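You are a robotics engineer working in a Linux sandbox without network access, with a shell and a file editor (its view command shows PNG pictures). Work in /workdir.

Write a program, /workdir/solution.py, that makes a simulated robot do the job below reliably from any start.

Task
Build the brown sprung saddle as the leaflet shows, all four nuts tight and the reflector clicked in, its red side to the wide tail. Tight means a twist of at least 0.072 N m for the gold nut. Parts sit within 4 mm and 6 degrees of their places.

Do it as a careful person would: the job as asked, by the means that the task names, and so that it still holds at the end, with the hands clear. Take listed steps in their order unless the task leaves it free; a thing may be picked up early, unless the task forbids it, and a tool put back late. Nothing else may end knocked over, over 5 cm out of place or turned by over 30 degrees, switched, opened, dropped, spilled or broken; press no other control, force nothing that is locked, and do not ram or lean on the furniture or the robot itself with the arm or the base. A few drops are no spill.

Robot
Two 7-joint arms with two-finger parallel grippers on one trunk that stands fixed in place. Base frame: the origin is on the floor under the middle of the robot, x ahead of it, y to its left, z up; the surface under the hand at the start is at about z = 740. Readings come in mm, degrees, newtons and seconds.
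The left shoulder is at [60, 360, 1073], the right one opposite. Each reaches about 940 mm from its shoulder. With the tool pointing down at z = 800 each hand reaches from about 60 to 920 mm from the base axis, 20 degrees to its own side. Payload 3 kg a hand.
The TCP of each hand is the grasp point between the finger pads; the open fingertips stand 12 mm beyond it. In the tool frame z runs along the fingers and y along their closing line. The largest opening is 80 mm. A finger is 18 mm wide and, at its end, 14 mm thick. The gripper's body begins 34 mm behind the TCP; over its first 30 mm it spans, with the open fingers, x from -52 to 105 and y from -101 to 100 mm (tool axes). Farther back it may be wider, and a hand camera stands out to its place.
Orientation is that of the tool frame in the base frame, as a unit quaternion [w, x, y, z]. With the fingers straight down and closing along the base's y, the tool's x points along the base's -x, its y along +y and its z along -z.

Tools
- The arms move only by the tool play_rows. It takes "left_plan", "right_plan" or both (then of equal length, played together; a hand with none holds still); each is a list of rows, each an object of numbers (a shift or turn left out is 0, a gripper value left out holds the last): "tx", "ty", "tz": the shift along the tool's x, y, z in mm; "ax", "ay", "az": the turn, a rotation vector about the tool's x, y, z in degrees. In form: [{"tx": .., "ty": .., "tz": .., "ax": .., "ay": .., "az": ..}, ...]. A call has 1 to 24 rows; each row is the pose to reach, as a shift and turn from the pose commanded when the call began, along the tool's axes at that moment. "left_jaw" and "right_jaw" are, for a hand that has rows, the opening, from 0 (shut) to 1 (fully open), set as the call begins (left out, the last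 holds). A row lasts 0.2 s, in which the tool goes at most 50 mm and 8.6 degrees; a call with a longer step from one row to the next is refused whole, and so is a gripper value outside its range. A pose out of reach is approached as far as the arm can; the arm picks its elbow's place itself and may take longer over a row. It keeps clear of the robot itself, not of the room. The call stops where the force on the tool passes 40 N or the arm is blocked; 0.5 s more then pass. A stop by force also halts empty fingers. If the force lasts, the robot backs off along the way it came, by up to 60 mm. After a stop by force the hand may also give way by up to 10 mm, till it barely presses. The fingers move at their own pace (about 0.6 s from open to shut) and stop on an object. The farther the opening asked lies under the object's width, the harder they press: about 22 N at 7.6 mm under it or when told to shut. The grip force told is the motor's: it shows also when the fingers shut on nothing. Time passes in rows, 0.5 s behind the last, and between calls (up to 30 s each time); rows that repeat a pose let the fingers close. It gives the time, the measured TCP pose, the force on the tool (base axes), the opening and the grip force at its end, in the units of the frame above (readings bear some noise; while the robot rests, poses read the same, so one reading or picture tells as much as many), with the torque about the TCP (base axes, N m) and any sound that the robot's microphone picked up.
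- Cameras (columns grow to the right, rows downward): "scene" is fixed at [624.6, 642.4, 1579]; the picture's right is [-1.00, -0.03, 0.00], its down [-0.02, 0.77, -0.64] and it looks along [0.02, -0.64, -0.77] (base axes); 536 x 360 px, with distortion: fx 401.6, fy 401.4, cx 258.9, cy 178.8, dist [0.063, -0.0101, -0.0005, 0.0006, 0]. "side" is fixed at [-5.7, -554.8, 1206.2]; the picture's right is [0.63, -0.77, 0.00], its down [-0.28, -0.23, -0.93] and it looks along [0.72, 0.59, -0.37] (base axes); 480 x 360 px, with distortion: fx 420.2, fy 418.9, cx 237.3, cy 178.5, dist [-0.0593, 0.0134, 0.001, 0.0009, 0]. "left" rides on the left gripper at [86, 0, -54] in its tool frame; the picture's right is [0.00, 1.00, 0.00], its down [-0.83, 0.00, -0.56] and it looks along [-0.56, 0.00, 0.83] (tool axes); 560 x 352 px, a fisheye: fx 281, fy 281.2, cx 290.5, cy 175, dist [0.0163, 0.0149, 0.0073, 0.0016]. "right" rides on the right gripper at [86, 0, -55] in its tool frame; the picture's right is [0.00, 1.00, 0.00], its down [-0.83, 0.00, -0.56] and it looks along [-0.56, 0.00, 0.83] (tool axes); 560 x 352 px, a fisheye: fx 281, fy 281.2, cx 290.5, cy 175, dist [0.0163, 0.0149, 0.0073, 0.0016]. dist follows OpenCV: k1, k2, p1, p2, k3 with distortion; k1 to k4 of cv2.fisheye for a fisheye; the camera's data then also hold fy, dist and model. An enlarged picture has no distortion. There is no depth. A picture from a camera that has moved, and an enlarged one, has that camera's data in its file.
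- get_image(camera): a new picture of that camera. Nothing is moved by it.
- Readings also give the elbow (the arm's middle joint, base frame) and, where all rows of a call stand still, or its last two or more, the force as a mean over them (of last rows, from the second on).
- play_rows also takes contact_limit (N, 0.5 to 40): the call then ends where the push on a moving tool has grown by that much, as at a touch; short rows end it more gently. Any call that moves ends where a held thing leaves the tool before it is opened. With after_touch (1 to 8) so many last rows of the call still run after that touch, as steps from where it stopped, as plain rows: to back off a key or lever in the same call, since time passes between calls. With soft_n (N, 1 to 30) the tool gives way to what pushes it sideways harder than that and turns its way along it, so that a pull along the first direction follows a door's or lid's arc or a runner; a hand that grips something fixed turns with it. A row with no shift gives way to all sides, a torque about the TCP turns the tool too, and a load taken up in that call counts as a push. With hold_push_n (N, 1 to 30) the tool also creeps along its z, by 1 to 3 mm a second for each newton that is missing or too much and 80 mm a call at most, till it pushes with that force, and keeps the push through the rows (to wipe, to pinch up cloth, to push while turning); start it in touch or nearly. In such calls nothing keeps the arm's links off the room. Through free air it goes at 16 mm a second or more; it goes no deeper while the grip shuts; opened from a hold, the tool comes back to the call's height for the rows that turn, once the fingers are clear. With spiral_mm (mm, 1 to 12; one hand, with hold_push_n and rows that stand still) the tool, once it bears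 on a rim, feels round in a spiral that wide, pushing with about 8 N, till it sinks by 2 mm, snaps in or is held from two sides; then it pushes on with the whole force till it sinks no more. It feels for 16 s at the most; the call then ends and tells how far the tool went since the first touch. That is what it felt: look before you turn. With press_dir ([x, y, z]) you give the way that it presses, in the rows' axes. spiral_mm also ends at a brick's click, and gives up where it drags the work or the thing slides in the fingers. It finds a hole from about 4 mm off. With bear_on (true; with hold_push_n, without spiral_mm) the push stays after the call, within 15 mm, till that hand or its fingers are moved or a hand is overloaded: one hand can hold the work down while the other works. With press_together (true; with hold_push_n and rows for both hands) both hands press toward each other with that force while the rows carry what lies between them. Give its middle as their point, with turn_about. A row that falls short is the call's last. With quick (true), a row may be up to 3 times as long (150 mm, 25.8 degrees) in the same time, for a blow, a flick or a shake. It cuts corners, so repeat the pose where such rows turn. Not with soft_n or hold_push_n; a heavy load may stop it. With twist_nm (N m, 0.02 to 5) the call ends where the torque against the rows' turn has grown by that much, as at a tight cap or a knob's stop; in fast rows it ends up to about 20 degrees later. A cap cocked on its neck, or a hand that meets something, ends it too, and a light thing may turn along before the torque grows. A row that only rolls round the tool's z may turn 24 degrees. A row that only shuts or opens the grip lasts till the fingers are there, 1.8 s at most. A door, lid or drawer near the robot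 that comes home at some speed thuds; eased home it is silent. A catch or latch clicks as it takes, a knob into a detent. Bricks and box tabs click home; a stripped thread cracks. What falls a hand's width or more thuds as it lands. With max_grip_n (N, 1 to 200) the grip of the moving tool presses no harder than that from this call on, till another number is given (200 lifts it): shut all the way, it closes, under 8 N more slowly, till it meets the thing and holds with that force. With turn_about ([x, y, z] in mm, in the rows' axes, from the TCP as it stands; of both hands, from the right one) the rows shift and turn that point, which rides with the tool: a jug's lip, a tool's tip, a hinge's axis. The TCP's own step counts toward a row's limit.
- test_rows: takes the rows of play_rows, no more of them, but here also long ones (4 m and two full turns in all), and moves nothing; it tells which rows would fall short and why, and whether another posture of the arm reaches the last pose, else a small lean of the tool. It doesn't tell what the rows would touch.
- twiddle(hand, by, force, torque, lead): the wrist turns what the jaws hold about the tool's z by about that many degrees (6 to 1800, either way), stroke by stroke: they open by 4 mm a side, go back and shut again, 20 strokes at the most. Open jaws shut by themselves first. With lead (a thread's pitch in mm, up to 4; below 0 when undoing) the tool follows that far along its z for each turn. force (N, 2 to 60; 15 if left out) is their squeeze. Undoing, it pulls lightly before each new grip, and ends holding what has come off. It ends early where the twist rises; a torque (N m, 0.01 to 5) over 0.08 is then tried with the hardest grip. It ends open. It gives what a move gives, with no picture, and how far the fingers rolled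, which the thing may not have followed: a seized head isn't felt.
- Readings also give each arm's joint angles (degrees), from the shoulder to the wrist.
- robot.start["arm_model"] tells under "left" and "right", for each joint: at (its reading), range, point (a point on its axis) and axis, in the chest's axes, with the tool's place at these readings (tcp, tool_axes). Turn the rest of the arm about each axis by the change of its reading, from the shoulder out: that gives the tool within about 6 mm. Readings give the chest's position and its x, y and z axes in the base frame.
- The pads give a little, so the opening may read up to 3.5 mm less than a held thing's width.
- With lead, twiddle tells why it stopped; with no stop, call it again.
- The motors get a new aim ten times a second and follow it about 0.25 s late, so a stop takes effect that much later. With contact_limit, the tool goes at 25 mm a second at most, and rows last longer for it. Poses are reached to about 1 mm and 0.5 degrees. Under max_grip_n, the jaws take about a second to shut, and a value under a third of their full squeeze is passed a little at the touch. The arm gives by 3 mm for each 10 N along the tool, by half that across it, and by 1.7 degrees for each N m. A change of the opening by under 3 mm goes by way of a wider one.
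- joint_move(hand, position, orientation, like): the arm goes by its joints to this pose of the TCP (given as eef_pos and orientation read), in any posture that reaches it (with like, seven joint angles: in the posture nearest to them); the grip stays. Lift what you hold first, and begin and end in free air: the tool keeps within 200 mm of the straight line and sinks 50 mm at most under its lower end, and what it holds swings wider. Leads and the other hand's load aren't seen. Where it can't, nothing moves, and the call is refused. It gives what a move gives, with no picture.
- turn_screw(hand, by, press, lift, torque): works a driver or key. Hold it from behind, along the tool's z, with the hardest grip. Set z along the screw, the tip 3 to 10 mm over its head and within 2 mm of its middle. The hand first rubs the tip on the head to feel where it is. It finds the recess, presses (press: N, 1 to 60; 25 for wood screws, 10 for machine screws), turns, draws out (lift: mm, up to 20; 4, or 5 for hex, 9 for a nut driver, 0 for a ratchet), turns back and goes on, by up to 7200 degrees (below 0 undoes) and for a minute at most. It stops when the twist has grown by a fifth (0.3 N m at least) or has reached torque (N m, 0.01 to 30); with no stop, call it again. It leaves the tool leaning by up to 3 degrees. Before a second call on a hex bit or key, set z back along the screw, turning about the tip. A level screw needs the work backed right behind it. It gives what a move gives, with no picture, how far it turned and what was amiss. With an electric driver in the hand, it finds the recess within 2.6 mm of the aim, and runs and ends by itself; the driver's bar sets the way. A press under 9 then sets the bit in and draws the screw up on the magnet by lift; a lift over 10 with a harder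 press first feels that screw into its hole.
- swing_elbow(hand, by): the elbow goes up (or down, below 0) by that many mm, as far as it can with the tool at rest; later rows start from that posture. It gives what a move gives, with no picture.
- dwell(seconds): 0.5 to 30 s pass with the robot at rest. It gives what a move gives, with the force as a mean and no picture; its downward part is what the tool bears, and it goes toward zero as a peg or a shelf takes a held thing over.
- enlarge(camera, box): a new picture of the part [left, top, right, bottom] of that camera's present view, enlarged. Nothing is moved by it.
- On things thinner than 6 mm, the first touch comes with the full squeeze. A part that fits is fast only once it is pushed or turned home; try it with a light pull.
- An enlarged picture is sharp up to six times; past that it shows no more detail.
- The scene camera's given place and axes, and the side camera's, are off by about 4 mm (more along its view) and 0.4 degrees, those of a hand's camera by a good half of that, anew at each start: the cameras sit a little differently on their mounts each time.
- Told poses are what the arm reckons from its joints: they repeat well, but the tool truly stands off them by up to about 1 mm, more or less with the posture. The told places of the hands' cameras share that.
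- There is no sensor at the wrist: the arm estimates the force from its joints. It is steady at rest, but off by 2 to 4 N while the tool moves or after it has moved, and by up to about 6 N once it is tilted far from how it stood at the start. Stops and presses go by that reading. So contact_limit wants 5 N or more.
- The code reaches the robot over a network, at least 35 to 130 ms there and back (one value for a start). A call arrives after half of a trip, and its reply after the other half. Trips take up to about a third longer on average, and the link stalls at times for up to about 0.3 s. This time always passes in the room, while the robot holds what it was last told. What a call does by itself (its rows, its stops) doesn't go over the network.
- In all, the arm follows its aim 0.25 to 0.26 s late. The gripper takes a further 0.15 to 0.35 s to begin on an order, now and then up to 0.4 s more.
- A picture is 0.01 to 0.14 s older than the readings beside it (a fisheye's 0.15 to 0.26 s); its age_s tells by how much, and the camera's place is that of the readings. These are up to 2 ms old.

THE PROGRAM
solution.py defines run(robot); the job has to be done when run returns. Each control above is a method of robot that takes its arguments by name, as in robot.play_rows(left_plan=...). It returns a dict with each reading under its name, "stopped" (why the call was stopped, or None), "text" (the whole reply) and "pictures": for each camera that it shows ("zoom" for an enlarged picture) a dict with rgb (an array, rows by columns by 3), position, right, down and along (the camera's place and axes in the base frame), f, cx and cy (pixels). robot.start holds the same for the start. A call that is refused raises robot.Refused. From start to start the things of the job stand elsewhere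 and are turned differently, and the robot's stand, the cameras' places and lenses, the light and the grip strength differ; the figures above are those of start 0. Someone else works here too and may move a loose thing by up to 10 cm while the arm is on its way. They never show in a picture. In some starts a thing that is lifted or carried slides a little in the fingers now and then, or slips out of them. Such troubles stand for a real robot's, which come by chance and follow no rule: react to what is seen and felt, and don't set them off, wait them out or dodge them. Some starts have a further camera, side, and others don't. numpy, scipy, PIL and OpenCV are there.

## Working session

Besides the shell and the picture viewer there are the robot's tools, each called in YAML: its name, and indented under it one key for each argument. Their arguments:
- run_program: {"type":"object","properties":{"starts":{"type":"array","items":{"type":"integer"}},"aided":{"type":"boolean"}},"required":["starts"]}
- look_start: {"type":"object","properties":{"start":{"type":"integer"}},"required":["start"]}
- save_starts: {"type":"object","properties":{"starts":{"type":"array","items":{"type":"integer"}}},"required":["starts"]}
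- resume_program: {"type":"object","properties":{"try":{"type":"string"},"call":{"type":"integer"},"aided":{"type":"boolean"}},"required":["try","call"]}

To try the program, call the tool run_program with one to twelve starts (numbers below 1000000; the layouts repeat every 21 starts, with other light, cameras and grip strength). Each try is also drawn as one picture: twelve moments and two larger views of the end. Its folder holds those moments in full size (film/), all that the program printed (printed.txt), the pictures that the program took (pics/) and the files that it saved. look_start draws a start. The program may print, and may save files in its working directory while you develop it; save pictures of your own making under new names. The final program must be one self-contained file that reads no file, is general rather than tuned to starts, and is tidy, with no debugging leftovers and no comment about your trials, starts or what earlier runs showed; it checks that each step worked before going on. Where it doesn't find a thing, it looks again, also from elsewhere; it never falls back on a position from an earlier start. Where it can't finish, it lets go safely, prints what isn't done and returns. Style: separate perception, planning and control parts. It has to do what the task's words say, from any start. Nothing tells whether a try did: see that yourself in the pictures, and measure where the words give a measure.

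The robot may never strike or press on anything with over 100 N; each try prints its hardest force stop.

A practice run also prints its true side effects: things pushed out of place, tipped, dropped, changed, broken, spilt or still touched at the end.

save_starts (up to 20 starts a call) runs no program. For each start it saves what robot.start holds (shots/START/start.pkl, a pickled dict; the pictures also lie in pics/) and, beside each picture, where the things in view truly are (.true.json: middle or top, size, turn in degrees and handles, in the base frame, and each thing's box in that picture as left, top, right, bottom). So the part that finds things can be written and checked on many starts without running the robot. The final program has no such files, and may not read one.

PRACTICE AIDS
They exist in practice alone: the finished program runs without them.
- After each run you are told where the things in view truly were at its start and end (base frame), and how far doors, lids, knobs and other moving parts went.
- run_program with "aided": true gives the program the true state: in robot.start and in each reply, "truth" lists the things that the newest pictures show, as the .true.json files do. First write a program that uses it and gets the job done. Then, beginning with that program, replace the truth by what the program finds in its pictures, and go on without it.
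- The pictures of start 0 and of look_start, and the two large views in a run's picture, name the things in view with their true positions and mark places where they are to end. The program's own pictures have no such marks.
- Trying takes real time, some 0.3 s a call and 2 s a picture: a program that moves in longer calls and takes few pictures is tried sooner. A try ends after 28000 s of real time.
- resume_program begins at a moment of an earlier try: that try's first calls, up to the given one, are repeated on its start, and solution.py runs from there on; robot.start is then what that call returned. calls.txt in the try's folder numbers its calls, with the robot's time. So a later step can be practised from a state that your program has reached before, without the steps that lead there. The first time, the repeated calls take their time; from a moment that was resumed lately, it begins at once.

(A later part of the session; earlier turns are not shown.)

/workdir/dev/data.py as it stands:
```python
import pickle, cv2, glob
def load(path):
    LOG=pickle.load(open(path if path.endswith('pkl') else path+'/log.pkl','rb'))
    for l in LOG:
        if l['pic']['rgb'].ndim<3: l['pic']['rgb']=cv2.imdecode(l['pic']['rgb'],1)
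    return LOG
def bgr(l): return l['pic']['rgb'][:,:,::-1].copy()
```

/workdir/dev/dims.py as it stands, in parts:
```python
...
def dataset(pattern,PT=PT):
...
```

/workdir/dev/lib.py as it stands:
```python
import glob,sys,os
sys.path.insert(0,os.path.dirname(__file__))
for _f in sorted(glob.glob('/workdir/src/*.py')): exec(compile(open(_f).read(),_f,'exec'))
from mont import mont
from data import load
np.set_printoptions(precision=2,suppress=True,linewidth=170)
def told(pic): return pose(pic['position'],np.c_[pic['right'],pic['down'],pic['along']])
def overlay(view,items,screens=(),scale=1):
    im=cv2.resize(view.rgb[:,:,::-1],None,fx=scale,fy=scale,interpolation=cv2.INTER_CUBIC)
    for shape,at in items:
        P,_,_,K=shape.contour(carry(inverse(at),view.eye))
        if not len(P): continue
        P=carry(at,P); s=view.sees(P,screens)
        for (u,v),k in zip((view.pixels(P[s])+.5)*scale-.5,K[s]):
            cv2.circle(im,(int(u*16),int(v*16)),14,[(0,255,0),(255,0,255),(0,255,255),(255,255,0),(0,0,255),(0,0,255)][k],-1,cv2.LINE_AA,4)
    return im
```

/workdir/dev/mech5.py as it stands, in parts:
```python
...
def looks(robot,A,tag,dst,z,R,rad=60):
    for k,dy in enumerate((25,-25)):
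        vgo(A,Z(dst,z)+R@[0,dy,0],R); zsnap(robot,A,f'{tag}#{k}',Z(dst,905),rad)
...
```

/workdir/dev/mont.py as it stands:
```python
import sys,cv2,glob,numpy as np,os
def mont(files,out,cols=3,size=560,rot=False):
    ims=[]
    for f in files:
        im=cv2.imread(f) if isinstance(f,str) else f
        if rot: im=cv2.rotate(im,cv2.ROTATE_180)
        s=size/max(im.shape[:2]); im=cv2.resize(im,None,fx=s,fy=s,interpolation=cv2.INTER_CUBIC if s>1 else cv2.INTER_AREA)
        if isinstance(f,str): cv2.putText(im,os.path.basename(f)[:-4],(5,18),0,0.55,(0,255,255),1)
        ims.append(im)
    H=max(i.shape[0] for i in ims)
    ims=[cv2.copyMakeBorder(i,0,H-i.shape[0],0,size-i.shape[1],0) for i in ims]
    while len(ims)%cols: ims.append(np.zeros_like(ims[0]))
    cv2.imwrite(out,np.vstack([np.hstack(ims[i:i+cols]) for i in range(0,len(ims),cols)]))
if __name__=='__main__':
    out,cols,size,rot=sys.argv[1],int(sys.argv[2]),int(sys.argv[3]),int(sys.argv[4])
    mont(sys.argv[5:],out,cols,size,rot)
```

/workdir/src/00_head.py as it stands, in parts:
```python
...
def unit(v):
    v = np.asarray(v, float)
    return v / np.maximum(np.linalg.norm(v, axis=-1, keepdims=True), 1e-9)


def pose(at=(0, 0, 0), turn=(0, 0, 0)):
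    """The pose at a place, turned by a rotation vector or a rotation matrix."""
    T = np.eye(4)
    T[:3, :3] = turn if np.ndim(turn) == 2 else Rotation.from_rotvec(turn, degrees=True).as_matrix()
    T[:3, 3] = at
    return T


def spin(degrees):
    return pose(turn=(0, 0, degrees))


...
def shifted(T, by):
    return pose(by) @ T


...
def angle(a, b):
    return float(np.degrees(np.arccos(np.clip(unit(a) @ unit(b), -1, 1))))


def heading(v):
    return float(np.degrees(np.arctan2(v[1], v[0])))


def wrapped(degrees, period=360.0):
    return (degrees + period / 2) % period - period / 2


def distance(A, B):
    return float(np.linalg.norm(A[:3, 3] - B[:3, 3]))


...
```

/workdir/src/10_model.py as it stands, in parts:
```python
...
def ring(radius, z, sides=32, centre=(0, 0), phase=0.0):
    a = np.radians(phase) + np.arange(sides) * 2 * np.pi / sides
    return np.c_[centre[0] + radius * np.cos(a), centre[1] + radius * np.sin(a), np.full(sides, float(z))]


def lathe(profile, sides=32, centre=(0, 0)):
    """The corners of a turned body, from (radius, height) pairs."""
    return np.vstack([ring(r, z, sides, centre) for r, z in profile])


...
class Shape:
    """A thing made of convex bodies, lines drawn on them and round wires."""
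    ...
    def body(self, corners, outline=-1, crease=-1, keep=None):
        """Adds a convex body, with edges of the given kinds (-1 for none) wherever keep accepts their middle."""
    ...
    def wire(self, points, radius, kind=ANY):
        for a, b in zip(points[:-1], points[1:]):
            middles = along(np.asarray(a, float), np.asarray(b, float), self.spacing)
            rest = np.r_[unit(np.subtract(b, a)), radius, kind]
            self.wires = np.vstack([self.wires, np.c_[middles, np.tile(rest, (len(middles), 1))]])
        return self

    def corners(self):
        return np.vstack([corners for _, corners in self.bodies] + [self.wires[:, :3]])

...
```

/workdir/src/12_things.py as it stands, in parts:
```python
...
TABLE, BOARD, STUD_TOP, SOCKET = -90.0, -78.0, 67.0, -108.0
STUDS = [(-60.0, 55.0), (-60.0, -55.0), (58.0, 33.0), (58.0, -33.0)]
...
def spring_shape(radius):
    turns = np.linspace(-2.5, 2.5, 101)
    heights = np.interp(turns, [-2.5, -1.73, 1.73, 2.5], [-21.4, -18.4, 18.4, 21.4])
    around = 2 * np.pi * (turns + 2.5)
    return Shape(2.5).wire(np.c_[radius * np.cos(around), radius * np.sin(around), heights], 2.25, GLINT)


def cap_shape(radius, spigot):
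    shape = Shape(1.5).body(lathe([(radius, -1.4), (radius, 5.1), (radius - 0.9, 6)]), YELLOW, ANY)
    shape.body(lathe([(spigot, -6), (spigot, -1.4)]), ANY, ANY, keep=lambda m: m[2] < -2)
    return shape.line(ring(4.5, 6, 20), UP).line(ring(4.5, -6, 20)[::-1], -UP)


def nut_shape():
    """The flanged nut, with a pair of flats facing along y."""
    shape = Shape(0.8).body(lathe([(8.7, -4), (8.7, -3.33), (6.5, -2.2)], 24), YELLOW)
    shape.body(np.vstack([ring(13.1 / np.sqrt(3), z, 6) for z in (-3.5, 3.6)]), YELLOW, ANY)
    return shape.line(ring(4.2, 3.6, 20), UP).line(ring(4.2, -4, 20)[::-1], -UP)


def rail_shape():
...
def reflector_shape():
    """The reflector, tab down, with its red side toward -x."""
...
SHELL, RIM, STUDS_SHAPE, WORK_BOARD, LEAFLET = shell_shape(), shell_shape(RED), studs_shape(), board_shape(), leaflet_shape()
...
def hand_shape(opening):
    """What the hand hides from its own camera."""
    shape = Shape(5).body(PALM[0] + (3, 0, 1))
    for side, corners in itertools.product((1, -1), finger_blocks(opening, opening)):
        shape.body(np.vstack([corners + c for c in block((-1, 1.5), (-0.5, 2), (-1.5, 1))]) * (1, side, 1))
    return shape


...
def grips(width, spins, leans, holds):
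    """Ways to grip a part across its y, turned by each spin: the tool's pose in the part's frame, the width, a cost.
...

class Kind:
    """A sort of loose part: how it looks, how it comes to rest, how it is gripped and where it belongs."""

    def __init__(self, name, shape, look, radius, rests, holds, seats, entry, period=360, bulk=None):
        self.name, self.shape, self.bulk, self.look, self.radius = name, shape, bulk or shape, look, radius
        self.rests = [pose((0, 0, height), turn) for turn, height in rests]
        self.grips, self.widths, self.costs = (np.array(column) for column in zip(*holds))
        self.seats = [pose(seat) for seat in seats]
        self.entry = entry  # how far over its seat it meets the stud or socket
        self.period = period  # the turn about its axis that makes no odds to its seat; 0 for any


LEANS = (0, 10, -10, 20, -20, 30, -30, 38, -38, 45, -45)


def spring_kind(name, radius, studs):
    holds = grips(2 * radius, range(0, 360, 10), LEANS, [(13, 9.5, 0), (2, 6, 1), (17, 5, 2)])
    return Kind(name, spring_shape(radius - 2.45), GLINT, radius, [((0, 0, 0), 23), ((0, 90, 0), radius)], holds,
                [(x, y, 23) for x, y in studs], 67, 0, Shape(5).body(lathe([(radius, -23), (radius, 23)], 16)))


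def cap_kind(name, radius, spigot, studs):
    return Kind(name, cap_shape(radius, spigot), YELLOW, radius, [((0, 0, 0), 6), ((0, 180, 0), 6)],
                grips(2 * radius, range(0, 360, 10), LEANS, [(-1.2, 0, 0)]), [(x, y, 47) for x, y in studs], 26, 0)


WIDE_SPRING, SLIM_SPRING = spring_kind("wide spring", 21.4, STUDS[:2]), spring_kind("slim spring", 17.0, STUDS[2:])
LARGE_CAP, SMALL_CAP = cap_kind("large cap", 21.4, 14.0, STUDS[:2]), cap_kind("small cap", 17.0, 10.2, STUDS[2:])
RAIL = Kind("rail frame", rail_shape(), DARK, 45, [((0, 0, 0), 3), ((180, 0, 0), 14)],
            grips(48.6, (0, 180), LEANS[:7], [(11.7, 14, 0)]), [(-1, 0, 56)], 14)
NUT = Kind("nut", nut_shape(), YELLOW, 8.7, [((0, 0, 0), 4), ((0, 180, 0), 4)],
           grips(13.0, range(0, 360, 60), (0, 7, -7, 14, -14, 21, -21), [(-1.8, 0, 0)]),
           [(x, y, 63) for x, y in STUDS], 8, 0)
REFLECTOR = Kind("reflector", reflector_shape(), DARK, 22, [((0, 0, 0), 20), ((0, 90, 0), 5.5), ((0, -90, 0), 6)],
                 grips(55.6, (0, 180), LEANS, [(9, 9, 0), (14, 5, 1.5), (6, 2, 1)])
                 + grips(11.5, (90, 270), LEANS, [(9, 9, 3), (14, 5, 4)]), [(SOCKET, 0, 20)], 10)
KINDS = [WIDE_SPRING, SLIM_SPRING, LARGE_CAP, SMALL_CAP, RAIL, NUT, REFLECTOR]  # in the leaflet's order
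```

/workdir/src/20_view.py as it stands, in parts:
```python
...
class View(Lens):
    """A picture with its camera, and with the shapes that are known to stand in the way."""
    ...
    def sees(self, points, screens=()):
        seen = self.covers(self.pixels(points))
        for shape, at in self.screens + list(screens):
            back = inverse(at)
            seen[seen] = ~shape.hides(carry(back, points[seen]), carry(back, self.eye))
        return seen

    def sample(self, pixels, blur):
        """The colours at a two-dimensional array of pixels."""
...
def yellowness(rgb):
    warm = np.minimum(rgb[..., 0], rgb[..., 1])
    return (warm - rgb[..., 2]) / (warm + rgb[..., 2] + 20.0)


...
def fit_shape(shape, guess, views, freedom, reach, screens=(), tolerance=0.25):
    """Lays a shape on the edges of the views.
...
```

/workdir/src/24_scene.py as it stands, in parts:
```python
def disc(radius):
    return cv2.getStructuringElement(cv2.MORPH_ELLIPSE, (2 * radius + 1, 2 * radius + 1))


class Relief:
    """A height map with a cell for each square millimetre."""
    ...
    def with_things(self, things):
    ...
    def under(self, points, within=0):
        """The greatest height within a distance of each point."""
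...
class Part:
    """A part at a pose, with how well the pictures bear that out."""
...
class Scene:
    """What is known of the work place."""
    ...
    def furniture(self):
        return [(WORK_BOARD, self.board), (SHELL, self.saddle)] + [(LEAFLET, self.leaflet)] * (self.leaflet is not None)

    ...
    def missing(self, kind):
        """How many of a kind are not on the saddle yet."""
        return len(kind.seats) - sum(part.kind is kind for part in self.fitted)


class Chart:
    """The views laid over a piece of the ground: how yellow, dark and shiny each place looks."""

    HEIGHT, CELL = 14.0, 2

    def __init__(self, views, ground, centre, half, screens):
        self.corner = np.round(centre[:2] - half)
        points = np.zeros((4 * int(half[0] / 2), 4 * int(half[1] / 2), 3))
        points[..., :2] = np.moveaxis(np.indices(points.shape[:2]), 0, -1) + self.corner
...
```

View /workdir/view/a.png

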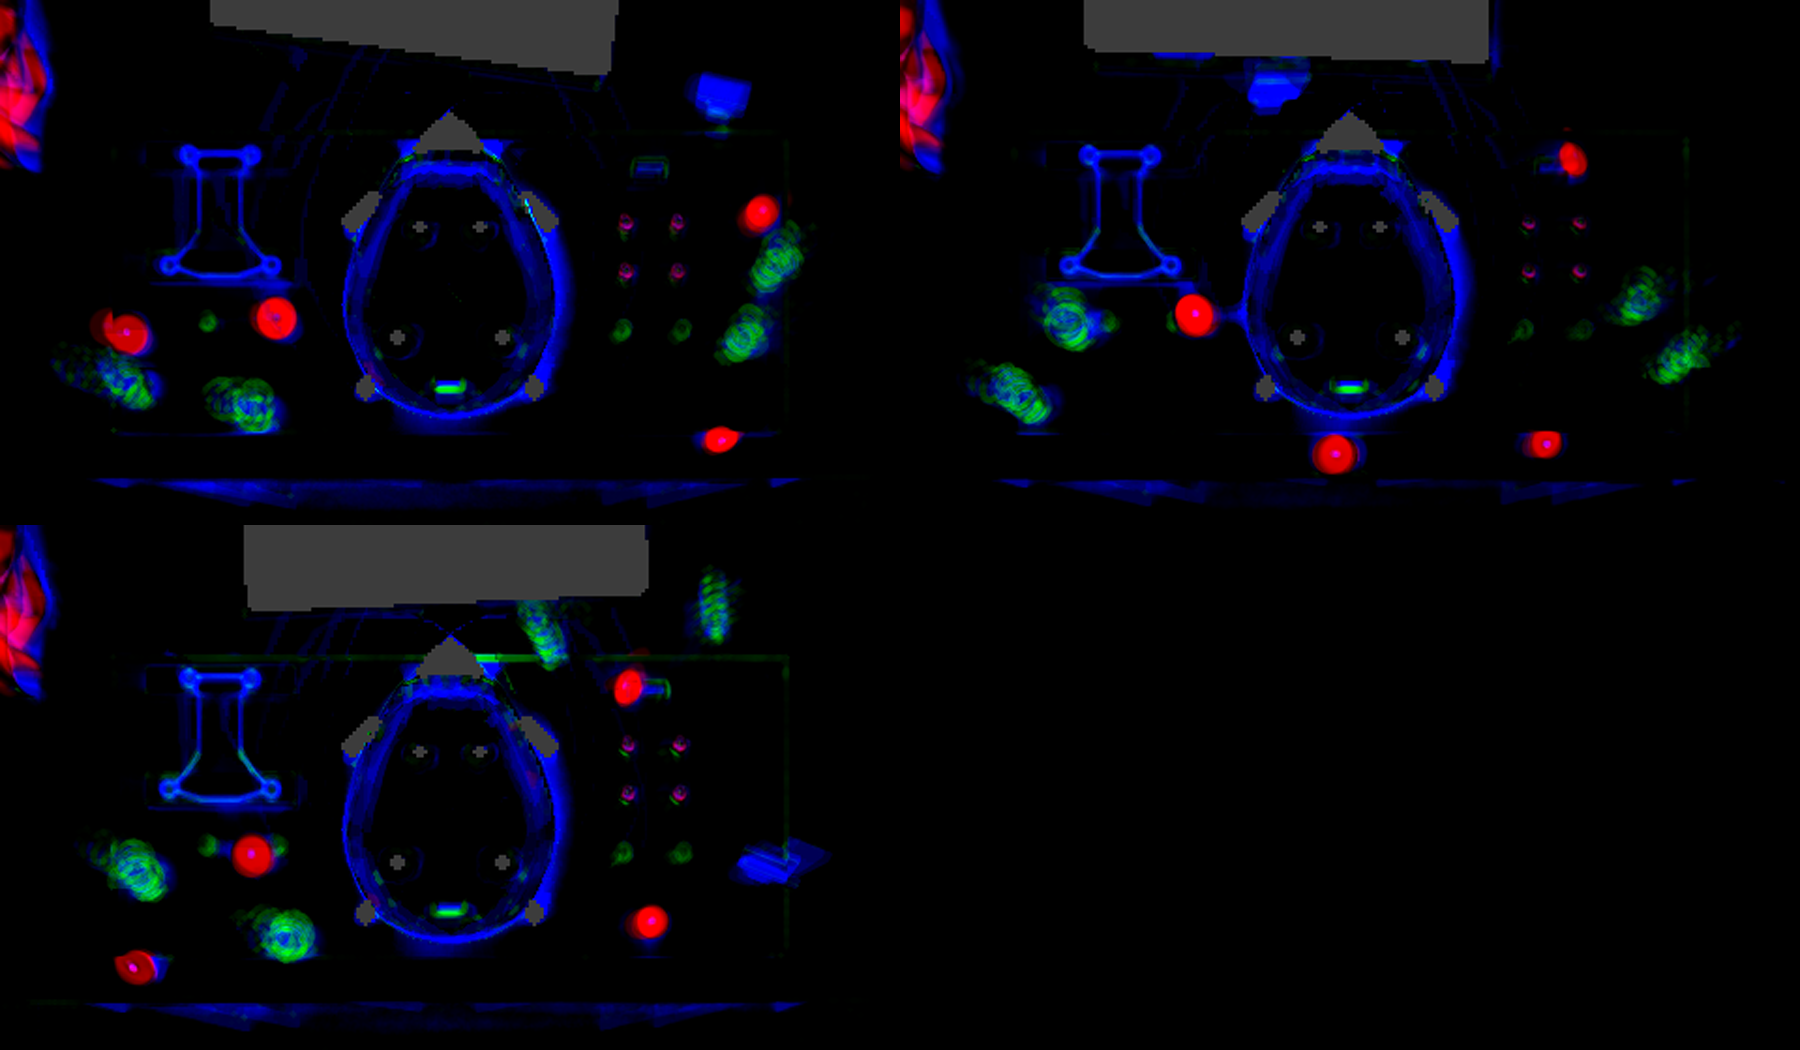

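```bash
cd /workdir && python3 - <<'E'
p='src/24_scene.py'; s=open(p).read()
a=s.index("class Chart:"); 
open(p,'w').write(s[:a].rstrip()+'\n')
E
cat > src/26_find.py <<'E'


class Chart:
    """The views laid over a piece of the ground: how yellow, dark and shiny each place looks."""

    HEIGHT, CELL = 14.0, 2

    def __init__(self, views, ground, centre, half, screens):
        self.corner = np.round(centre[:2] - half)
        points = np.zeros((4 * int(half[0] / 2), 4 * int(half[1] / 2), 3))
        points[..., :2] = np.moveaxis(np.indices(points.shape[:2]), 0, -1) + self.corner
        points[..., 2] = ground.under(points) + self.HEIGHT
        self.points, coarse = points[1::self.CELL, 1::self.CELL], points[2::4, 2::4]
        sums, self.weight = dict.fromkeys((YELLOW, DARK, GLINT), 0), np.zeros(self.points.shape[:2], np.float32)
        for view in views:
            seen = view.sees(coarse.reshape(-1, 3), screens).reshape(coarse.shape[:2]).astype(np.uint8)
            steep = unit(view.eye - coarse)[..., 2] ** 6 * view.f[0] / np.linalg.norm(view.eye - coarse, axis=-1)
            weight = cv2.resize(cv2.erode(seen, disc(1)) * steep, self.weight.shape[::-1], interpolation=cv2.INTER_NEAREST)
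            pixels = cv2.resize(view.pixels(self.points.reshape(-1, 3)).reshape(*weight.shape, 2), points.shape[1::-1])
            blur = max(0.5, 0.4 * view.f[0] / (view.eye[2] - points[0, 0, 2]))
            self.weight += weight
            for look, amount in self._looks(view.sample(pixels, blur)).items():
                sums[look] = sums[look] + weight * amount
        self.looks = {look: (total / np.maximum(self.weight, 1e-6)).astype(np.float32) for look, total in sums.items()}

    def _looks(self, rgb):
        def shrunk(values):
            return cv2.resize(values, self.weight.shape[::-1], interpolation=cv2.INTER_AREA)

        light = np.log(rgb[..., 1] + 15)
        yellow = shrunk(np.clip((yellowness(rgb) - 0.26) / 0.15, 0, 1))
        dark = np.clip((cv2.morphologyEx(shrunk(light), cv2.MORPH_BLACKHAT, disc(13)) - 0.3) / 0.35, 0, 1)
        tinted = np.clip((np.abs(rgb[..., 0] - rgb[..., 2]) / (rgb[..., 0] + rgb[..., 2] + 20) - 0.15) / 0.1, 0, 1)
        ridges = np.clip(cv2.morphologyEx(light, cv2.MORPH_TOPHAT, disc(3)) / 0.3 - 0.2, 0, 1)
        shine = cv2.dilate(shrunk(ridges), disc(1)) * (1 - cv2.dilate(shrunk(tinted), disc(1)))
        return {YELLOW: yellow, DARK: dark, GLINT: shine}

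    def erase(self, things, margin, looks=(YELLOW, DARK, GLINT)):
        """Wipes out what the things themselves put on the chart."""
        blank = Relief(self.corner, np.zeros(np.array(self.weight.shape) * self.CELL))
        covered = blank.with_things(things).under(self.points, margin) > 0
        for look in looks:
            self.looks[look][covered] = 0

    def peaks(self, look, stencils, apart, least, most):
        """The best matches of the stencils: the place of each, and its score for every stencil."""
        scores = np.array([cv2.filter2D(self.looks[look], -1, s, borderType=cv2.BORDER_CONSTANT) for s in stencils])
        best, found = scores.max(0) * (self.weight > 0), []
        while len(found) < most and best.max() > least:
            i, j = np.unravel_index(best.argmax(), best.shape)
            found.append((self.points[i, j] - self.HEIGHT * UP, scores[:, i, j]))
            cv2.circle(best, (int(j), int(i)), int(apart / self.CELL), 0, -1)
        return found


def stencil(inside, band):
    """A filter that gives the mean over the cells inside, less the mean over a band round them."""
    inside = inside.astype(np.uint8)
    around = cv2.dilate(inside, disc(band + 1)) - cv2.dilate(inside, disc(1))
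    return (inside / inside.sum() - around / around.sum()).astype(np.float32)


def top_view(shape, at):
    """Which cells of a chart the shape covers when it stands at the chart's middle."""
    half = 2 * int(0.5 * np.linalg.norm(shape.corners(), axis=1).max() + 8)
    return Relief(np.full(2, -half), np.full((2 * half + 1,) * 2, -99.0)).with_things([(shape, at)]).heights[::2, ::2] > -99


@functools.lru_cache(maxsize=None)
def lies_of(kind):
    """The ways in which a kind may lie, as (number of its rest, pose, stencil)."""
    lies = [(k, spin(turn) @ rest) for k, rest in enumerate(kind.rests)
            for turn in range(0, 360, 15 if kind.period else 30 if abs(rest[2, 2]) < 0.5 else 360)]
    return [(k, lie, stencil(top_view(kind.bulk, lie), 3)) for k, lie in lies]


def best_views(views, point, screens, most=3):
    """The views that show a point best, from different places."""
    probes = point + np.vstack([ring(12, 10, 6), 15 * UP])
    worth = [view.sees(probes, screens).mean() ** 2 * view.f[0] / np.linalg.norm(view.eye - point) for view in views]
    chosen = []
    for k in np.argsort(worth)[::-1]:
        if worth[k] > 0.1 * max(worth) and all(np.linalg.norm(views[k].eye - other.eye) > 15 for other in chosen):
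            chosen.append(views[k])
    return chosen[:most]


def fit_part(kind, guess, views, screens, shift, tilt, turn):
    """Fits a part that may be off the guess by about so many mm and degrees."""
    shift = np.broadcast_to(shift, 3)
    reach = 2.4 * max(shift.max(), np.radians(max(tilt, turn if kind.period else 0)) * kind.radius / 2)
    fit = fit_shape(kind.shape, guess, views, [*shift, tilt, tilt, turn], reach, screens, kind.tolerance)
    return Part(kind, fit.at, fit.support * min(1.0, fit.count / 60))


def guesses(kind, place, scores):
    """The poses worth trying for a kind whose stencils scored so at a place."""
    lies, found = lies_of(kind), []
    for rest in range(len(kind.rests)):
        ranked = sorted((k for k, lie in enumerate(lies) if lie[0] == rest), key=lambda k: -scores[k])
        if scores[ranked[0]] > (0.85 if kind is RAIL else 0.5) * scores.max():
            found += [shifted(lies[ranked[0]][1], place) @ variant for variant in kind.variants(rest)]
    return found


def identify(kinds, place, scores, views, screens):
    """The part among the kinds that best explains the views of a place."""
    tries = [fit_part(kind, guess, views, screens, (4, 4, 5), kind.wobble, kind.whirl)
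             for kind, score in zip(kinds, scores) for guess in guesses(kind, place, score)]
    tries.sort(key=lambda part: -part.support)
    tries += [fit_part(part.kind, part.at, views, screens, 2, part.kind.wobble / 2, part.kind.whirl / 2) for part in tries[:3]]
    return max(tries, key=lambda part: part.support)


def spot_parts(scene, views, centre, half):
    """The loose parts that the views show within a rectangle, and the chart that they were found on."""
    built = [(part.kind.bulk, scene.saddle @ part.at) for part in scene.fitted]
    screens = scene.furniture()[1:] + built
    chart = Chart(views, scene.ground, centre, np.asarray(half), screens + [(WORK_BOARD, scene.board), (STUDS_SHAPE, scene.saddle)])
    chart.erase(built, 6)
    chart.erase([(Shape(6).wire(RIM.wires[:, :3], 12), scene.saddle), (STUDS_SHAPE, scene.saddle)], 2, (DARK, GLINT))
    found = []
    for group in ([LARGE_CAP, SMALL_CAP], [RAIL], [WIDE_SPRING, SLIM_SPRING], [NUT], [REFLECTOR]):
        kinds = [kind for kind in group if scene.missing(kind)]
        if not kinds:
            continue
        stencils = [[lie[2] for lie in lies_of(kind)] for kind in kinds]
        most = sum(scene.missing(kind) for kind in kinds) + 3
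        for place, scores in chart.peaks(kinds[0].look, sum(stencils, []), 1.8 * kinds[0].radius, kinds[0].faintest, most):
            near = best_views(views, place, screens)
            if not near:
                continue
            place[2] = (place[2] + scene.fixtures.under(place, 4)) / 2 if kinds != [NUT] else scene.fixtures.under(place, 8)
            part = identify(kinds, place, np.split(scores, len(kinds)), near, screens + [(p.kind.bulk, p.at) for p in found])
            part.score = scores.max()
            if part.support > part.kind.doubtful and all(distance(part.at, other.at) > 14 for other in found):
                found.append(part)
                chart.erase([(part.kind.bulk, part.at)], 9)
    return found, chart
E
python3 - <<'E'
p='/workdir/src/12_things.py'; s=open(p).read()
a=s.index("class Kind:")
s=s[:a]+'''class Kind:
    """A sort of loose part: how it looks, how it comes to rest, how it is gripped and where it belongs."""

    period = 0  # the turn about its axis that makes no odds to its seat; 0 for any
    wobble, whirl = 6, 0  # how far, in tilt and in turn, it may lie off a guess
    tolerance = 0.25  # how closely its edges follow its shape
    faintest, doubtful = 0.2, 0.1  # the least score on a chart, and the least support, that may be such a part

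    def __init__(self, name, shape, radius, rests, holds, seats, bulk=None):
        self.name, self.shape, self.bulk, self.radius = name, shape, bulk or shape, radius
        self.rests = [pose((0, 0, height), turn) for turn, height in rests]
        self.grips, self.widths, self.costs = (np.array(column) for column in zip(*holds))
        self.seats = [pose(seat) for seat in seats]

    def variants(self, rest):
        """Turns of the part that leave its top view as it is, but not its edges."""
        return [pose()]


LEANS = (0, 10, -10, 20, -20, 30, -30, 38, -38, 45, -45)


class Spring(Kind):
    look, entry, whirl, tolerance, faintest = GLINT, STUD_TOP, 35, 0.6, 0.1

    def __init__(self, name, radius, studs):
        holds = grips(2 * radius, range(0, 360, 10), LEANS, [(13, 9.5, 0), (2, 6, 1), (17, 5, 2)])
        super().__init__(name, spring_shape(radius - 2.45), radius, [((0, 0, 0), 23), ((0, 90, 0), radius)], holds,
                         [(x, y, 23) for x, y in studs], Shape(5).body(lathe([(radius, -23), (radius, 23)], 16)))

    def variants(self, rest):
        return [spin(turn) for turn in (0, 120, 240)]


class Cap(Kind):
    look, entry, wobble, faintest = YELLOW, 26, 18, 0.25

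    def __init__(self, name, radius, spigot, studs):
        super().__init__(name, cap_shape(radius, spigot), radius, [((0, 0, 0), 6), ((0, 180, 0), 6)],
                         grips(2 * radius, range(0, 360, 10), LEANS, [(-1.2, 0, 0)]), [(x, y, 47) for x, y in studs])


class Rail(Kind):
    look, entry, period, wobble, whirl, faintest = DARK, 14, 360, 2, 5, 0.17

    def __init__(self):
        super().__init__("rail frame", rail_shape(), 70, [((0, 0, 0), 3), ((180, 0, 0), 14)],
                         grips(48.6, (0, 180), LEANS[:7], [(11.7, 14, 0)]), [(-1, 0, 56)])


class Nut(Kind):
    look, entry, wobble, whirl, faintest = YELLOW, 8, 3, 15, 0.08

    def __init__(self):
        holds = grips(13.0, range(0, 360, 60), (0, 7, -7, 14, -14, 21, -21), [(-1.8, 0, 0)])
        super().__init__("nut", nut_shape(), 8.7, [((0, 0, 0), 4), ((0, 180, 0), 4)], holds, [(x, y, 63) for x, y in STUDS])

    def variants(self, rest):
        return [spin(0), spin(30)]


class Reflector(Kind):
    look, entry, period, whirl, faintest = DARK, 10, 360, 12, 0.2

    def __init__(self):
        holds = (grips(55.6, (0, 180), LEANS, [(9, 9, 0), (14, 5, 1.5), (6, 2, 1)])
                 + grips(11.5, (90, 270), LEANS, [(9, 9, 3), (14, 5, 4)]))
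        super().__init__("reflector", reflector_shape(), 22, [((0, 0, 0), 20), ((0, 90, 0), 5.5), ((0, -90, 0), 6)], holds,
                         [(SOCKET, 0, 20)])

    def variants(self, rest):
        return [spin(0), spin(180)] if rest == 0 else [pose(turn=(turn, 0, 0)) for turn in range(0, 360, 90)]


WIDE_SPRING, SLIM_SPRING = Spring("wide spring", 21.4, STUDS[:2]), Spring("slim spring", 17.0, STUDS[2:])
LARGE_CAP, SMALL_CAP = Cap("large cap", 21.4, 14.0, STUDS[:2]), Cap("small cap", 17.0, 10.2, STUDS[2:])
RAIL, NUT, REFLECTOR = Rail(), Nut(), Reflector()
KINDS = [WIDE_SPRING, SLIM_SPRING, LARGE_CAP, SMALL_CAP, RAIL, NUT, REFLECTOR]  # in the leaflet's order
'''
open(p,'w').write(s)
E
cat >> dev/lib.py <<'E'
NAMES={'wide coil spring':WIDE_SPRING,'slim coil spring':SLIM_SPRING,'large spring cap':LARGE_CAP,'small spring cap':SMALL_CAP,'rail frame':RAIL,'gold nut':NUT,'tail reflector':REFLECTOR}
def judge(p,T,c=np.zeros(3)):
    at=p.at[:3,3]+(p.at[:3,:3]@[-2.5,0,6] if p.kind is RAIL else 0)
    T=[t for t in T if t['name'] in NAMES]
    t=min(T,key=lambda t:np.linalg.norm(at-t['centre'])); e=at-t['centre']; tilt=angle(p.at[:3,2],UP)
    if p.kind.look==GLINT: tilt=min(tilt,180-tilt)
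    ok='FALSE' if np.linalg.norm(e)>15 else 'KIND' if NAMES[t['name']] is not p.kind else 'POSE' if np.linalg.norm(e)>3.5 or abs(tilt-(min(t['tilt'],180-t['tilt']) if p.kind.look==GLINT else t['tilt']))>8 else 'ok'
    y=''
    if p.kind in (RAIL,REFLECTOR,NUT) and ok!='FALSE' and tilt<45:
        y=wrapped(heading(p.at[:3,0])-t['yaw']-90,60 if p.kind is NUT else 360); ok=ok if abs(y)<8 else 'YAW'; y=f'dyaw {y:.1f}'
    return ok,t,f"{ok:5s} {p.kind.name:11s} sup {p.support:.2f} sc {getattr(p,'score',0):.2f} at {(p.at[:3,3]-c).round()} "+('' if ok=='FALSE' else f"err {e.round(1)} tilt {tilt:.0f}/{t['tilt']} {y}")
E
cat > dev/chk.py <<'E'
import sys; sys.path.insert(0,'dev')
from dims import *
import time
LF={1:(246,44,-7.6),2:(240,68,-1.8),15:(217,2,2.6)}
for s in (1,2,15):
    D=dataset(f'runs/007_start{s}')
    T=[t for l in D for t in l['truth'] or []]
    c=[np.array(t['centre'][:2]+[830.]) for t in T if t['name']=='brown saddle'][0]
    sc=Scene(pose(c)); sc.leaflet=pose(c+[LF[s][0],LF[s][1],-90],(0,0,LF[s][2]))
    V=[View(l['view'].frame,l['pic'],[(hand_shape(80),l['tool'])]) for l in D if l['tag'] in ('surveyAz','surveyBz','surveyA','surveyB','surveyC')]
    t0=time.time(); F,ch=spot_parts(sc,V,c+[25,0,0],(240,420)); print('--',s,time.time()-t0)
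    for p in F: print(judge(p,T,c)[2])
E
python3 dev/chk.py | grep -v ^runs
```

```text
-- 1 20.731043815612793
POSE  small cap   sup 0.62 sc 0.92 at [  83. -337.  -82.] err [ 5.9 -0.3 -9.7] tilt 8/0 
ok    large cap   sup 0.59 sc 0.91 at [-38. 185. -68.] err [ 1.6 -0.3 -1.7] tilt 6/0 
ok    small cap   sup 0.55 sc 0.82 at [-166. -290.  -77.] err [ 0.6  2.5 -0.4] tilt 52/49 
ok    large cap   sup 0.57 sc 0.42 at [-53. 346. -75.] err [ 1.4 -0.3 -3. ] tilt 3/0 
POSE  rail frame  sup 0.57 sc 0.78 at [ 73. 245. -61.] err [-5.   0.2  5.2] tilt 1/0 dyaw -0.3
FALSE rail frame  sup 0.10 sc 0.18 at [-144.  294.  -76.] 
ok    slim spring sup 0.28 sc 0.55 at [ -61. -312.  -55.] err [1.8 1.4 0.1] tilt 5/0 
POSE  slim spring sup 0.27 sc 0.53 at [  18. -343.  -62.] err [ 6.2  1.6 -6.8] tilt 1/0 
ok    wide spring sup 0.19 sc 0.32 at [-138.  210.  -55.] err [ 0.6 -0.2 -0.4] tilt 1/0 
KIND  slim spring sup 0.19 sc 0.30 at [-115.  341.  -58.] err [-2.8  0.8 -2.8] tilt 5/0 
POSE  nut         sup 0.49 sc 0.37 at [  10. -188.  -64.] err [ 0.3  2.1 -1.5] tilt 12/0 dyaw -0.6
YAW   nut         sup 0.55 sc 0.36 at [  63. -188.  -65.] err [ 0.9  2.5 -2.9] tilt 15/0 dyaw 12.2
POSE  nut         sup 0.50 sc 0.36 at [  63. -243.  -66.] err [ 1.3  2.4 -4. ] tilt 17/0 dyaw -4.4
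POSE  nut         sup 0.50 sc 0.34 at [  10. -243.  -65.] err [ 0.4  1.9 -2.6] tilt 16/0 dyaw 2.2
ok    reflector   sup 0.69 sc 0.90 at [ 204. -292.  -85.] err [1.  2.3 0.4] tilt 94/90 
FALSE reflector   sup 0.29 sc 0.73 at [-216.  383.  -73.] 
FALSE reflector   sup 0.29 sc 0.65 at [-216. -388.  -73.] 
FALSE reflector   sup 0.39 sc 0.63 at [-215.  189.  -76.] 
-- 2 16.546846866607666
ok    large cap   sup 0.69 sc 0.90 at [-34. 166. -70.] err [ 0.9  0.1 -1.4] tilt 16/15 
POSE  small cap   sup 0.49 sc 0.82 at [ 133. -240.  -66.] err [ 2.3 -3.4  0.8] tilt 142/36 
POSE  large cap   sup 0.65 sc 0.81 at [-182.   14.  -88.] err [ 1.7 -0.7 -3.6] tilt 11/0 
ok    small cap   sup 0.55 sc 0.78 at [-171. -212.  -82.] err [ 0.7 -2.6 -1.2] tilt 21/20 
POSE  rail frame  sup 0.63 sc 0.78 at [ 80. 246. -70.] err [ 2.7  1.  -4.4] tilt 0/0 dyaw 0.4
ok    wide spring sup 0.22 sc 0.43 at [-128.  347.  -54.] err [-1.5  1.   0.9] tilt 4/0 
ok    slim spring sup 0.24 sc 0.41 at [ -88. -348.  -53.] err [-1.  -0.1  2.3] tilt 0/0 
ok    wide spring sup 0.32 sc 0.39 at [-47. 297. -56.] err [-0.2  0.9 -1. ] tilt 1/0 
ok    slim spring sup 0.26 sc 0.37 at [ -25. -304.  -54.] err [-1.  -0.3  1.2] tilt 1/0 
ok    nut         sup 0.49 sc 0.27 at [   9. -190.  -61.] err [-0.5 -0.5  0.7] tilt 2/0 dyaw 1.6
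POSE  nut         sup 0.48 sc 0.23 at [  59. -192.  -61.] err [-3.2 -1.8  1. ] tilt 172/0 
POSE  nut         sup 0.42 sc 0.22 at [   7. -246.  -61.] err [-2.9 -0.6  0.5] tilt 169/0 
POSE  nut         sup 0.47 sc 0.21 at [  58. -245.  -60.] err [-3.8 -0.5  1.8] tilt 175/0 
POSE  reflector   sup 0.41 sc 0.71 at [203.  83. -77.] err [ 4.8  2.2 -7.5] tilt 91/0 
FALSE reflector   sup 0.33 sc 0.61 at [-213.  391.  -81.] 
FALSE reflector   sup 0.19 sc 0.60 at [  28. -111.  -55.] 
FALSE reflector   sup 0.26 sc 0.60 at [-218. -391.  -64.] 
-- 15 16.37498903274536
POSE  small cap   sup 0.60 sc 0.92 at [-122. -216.  -70.] err [2.5 0.3 1.6] tilt 11/0 
POSE  small cap   sup 0.60 sc 0.86 at [ 126. -190.  -63.] err [ 2.1 -0.1  4.8] tilt 28/35 
ok    large cap   sup 0.58 sc 0.56 at [-169.  337.  -80.] err [ 1.8  0.3 -2.3] tilt 27/33 
ok    large cap   sup 0.66 sc 0.56 at [-50. 212. -72.] err [ 1.2  0.4 -0.3] tilt 5/0 
ok    rail frame  sup 0.67 sc 0.81 at [ 78. 246. -64.] err [0.  0.5 2.1] tilt 1/0 dyaw 0.3
ok    wide spring sup 0.27 sc 0.48 at [-145.  173.  -56.] err [ 1.4  0.2 -1.3] tilt 1/0 
ok    wide spring sup 0.33 sc 0.44 at [-74. 328. -54.] err [0.7 0.2 0.8] tilt 1/0 
POSE  slim spring sup 0.19 sc 0.43 at [ 179. -103.  -59.] err [ 2.4 -0.5  7.5] tilt 1/0 
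ok    slim spring sup 0.25 sc 0.32 at [ 206. -279.  -72.] err [1.9 2.3 0.6] tilt 89/90 
FALSE slim spring sup 0.10 sc 0.18 at [212. -94. -66.] 
POSE  nut         sup 0.55 sc 0.28 at [  13. -190.  -61.] err [3.4 0.1 1.1] tilt 6/0 dyaw -7.8
POSE  nut         sup 0.52 sc 0.28 at [  65. -190.  -60.] err [2.9 0.1 1.9] tilt 3/0 dyaw 7.8
YAW   nut         sup 0.53 sc 0.26 at [  65. -245.  -62.] err [ 3.5 -0.4  0.3] tilt 6/0 dyaw -14.4
ok    nut         sup 0.52 sc 0.25 at [  13. -245.  -61.] err [2.9 0.1 1.5] tilt 4/0 dyaw 4.1
FALSE reflector   sup 0.30 sc 0.82 at [-213. -391.  -66.] 
FALSE reflector   sup 0.25 sc 0.73 at [-214. -355.  -75.] 
FALSE reflector   sup 0.25 sc 0.71 at [-215. -313.  -68.] 
FALSE reflector   sup 0.30 sc 0.70 at [-217.  382.  -66.] 
```

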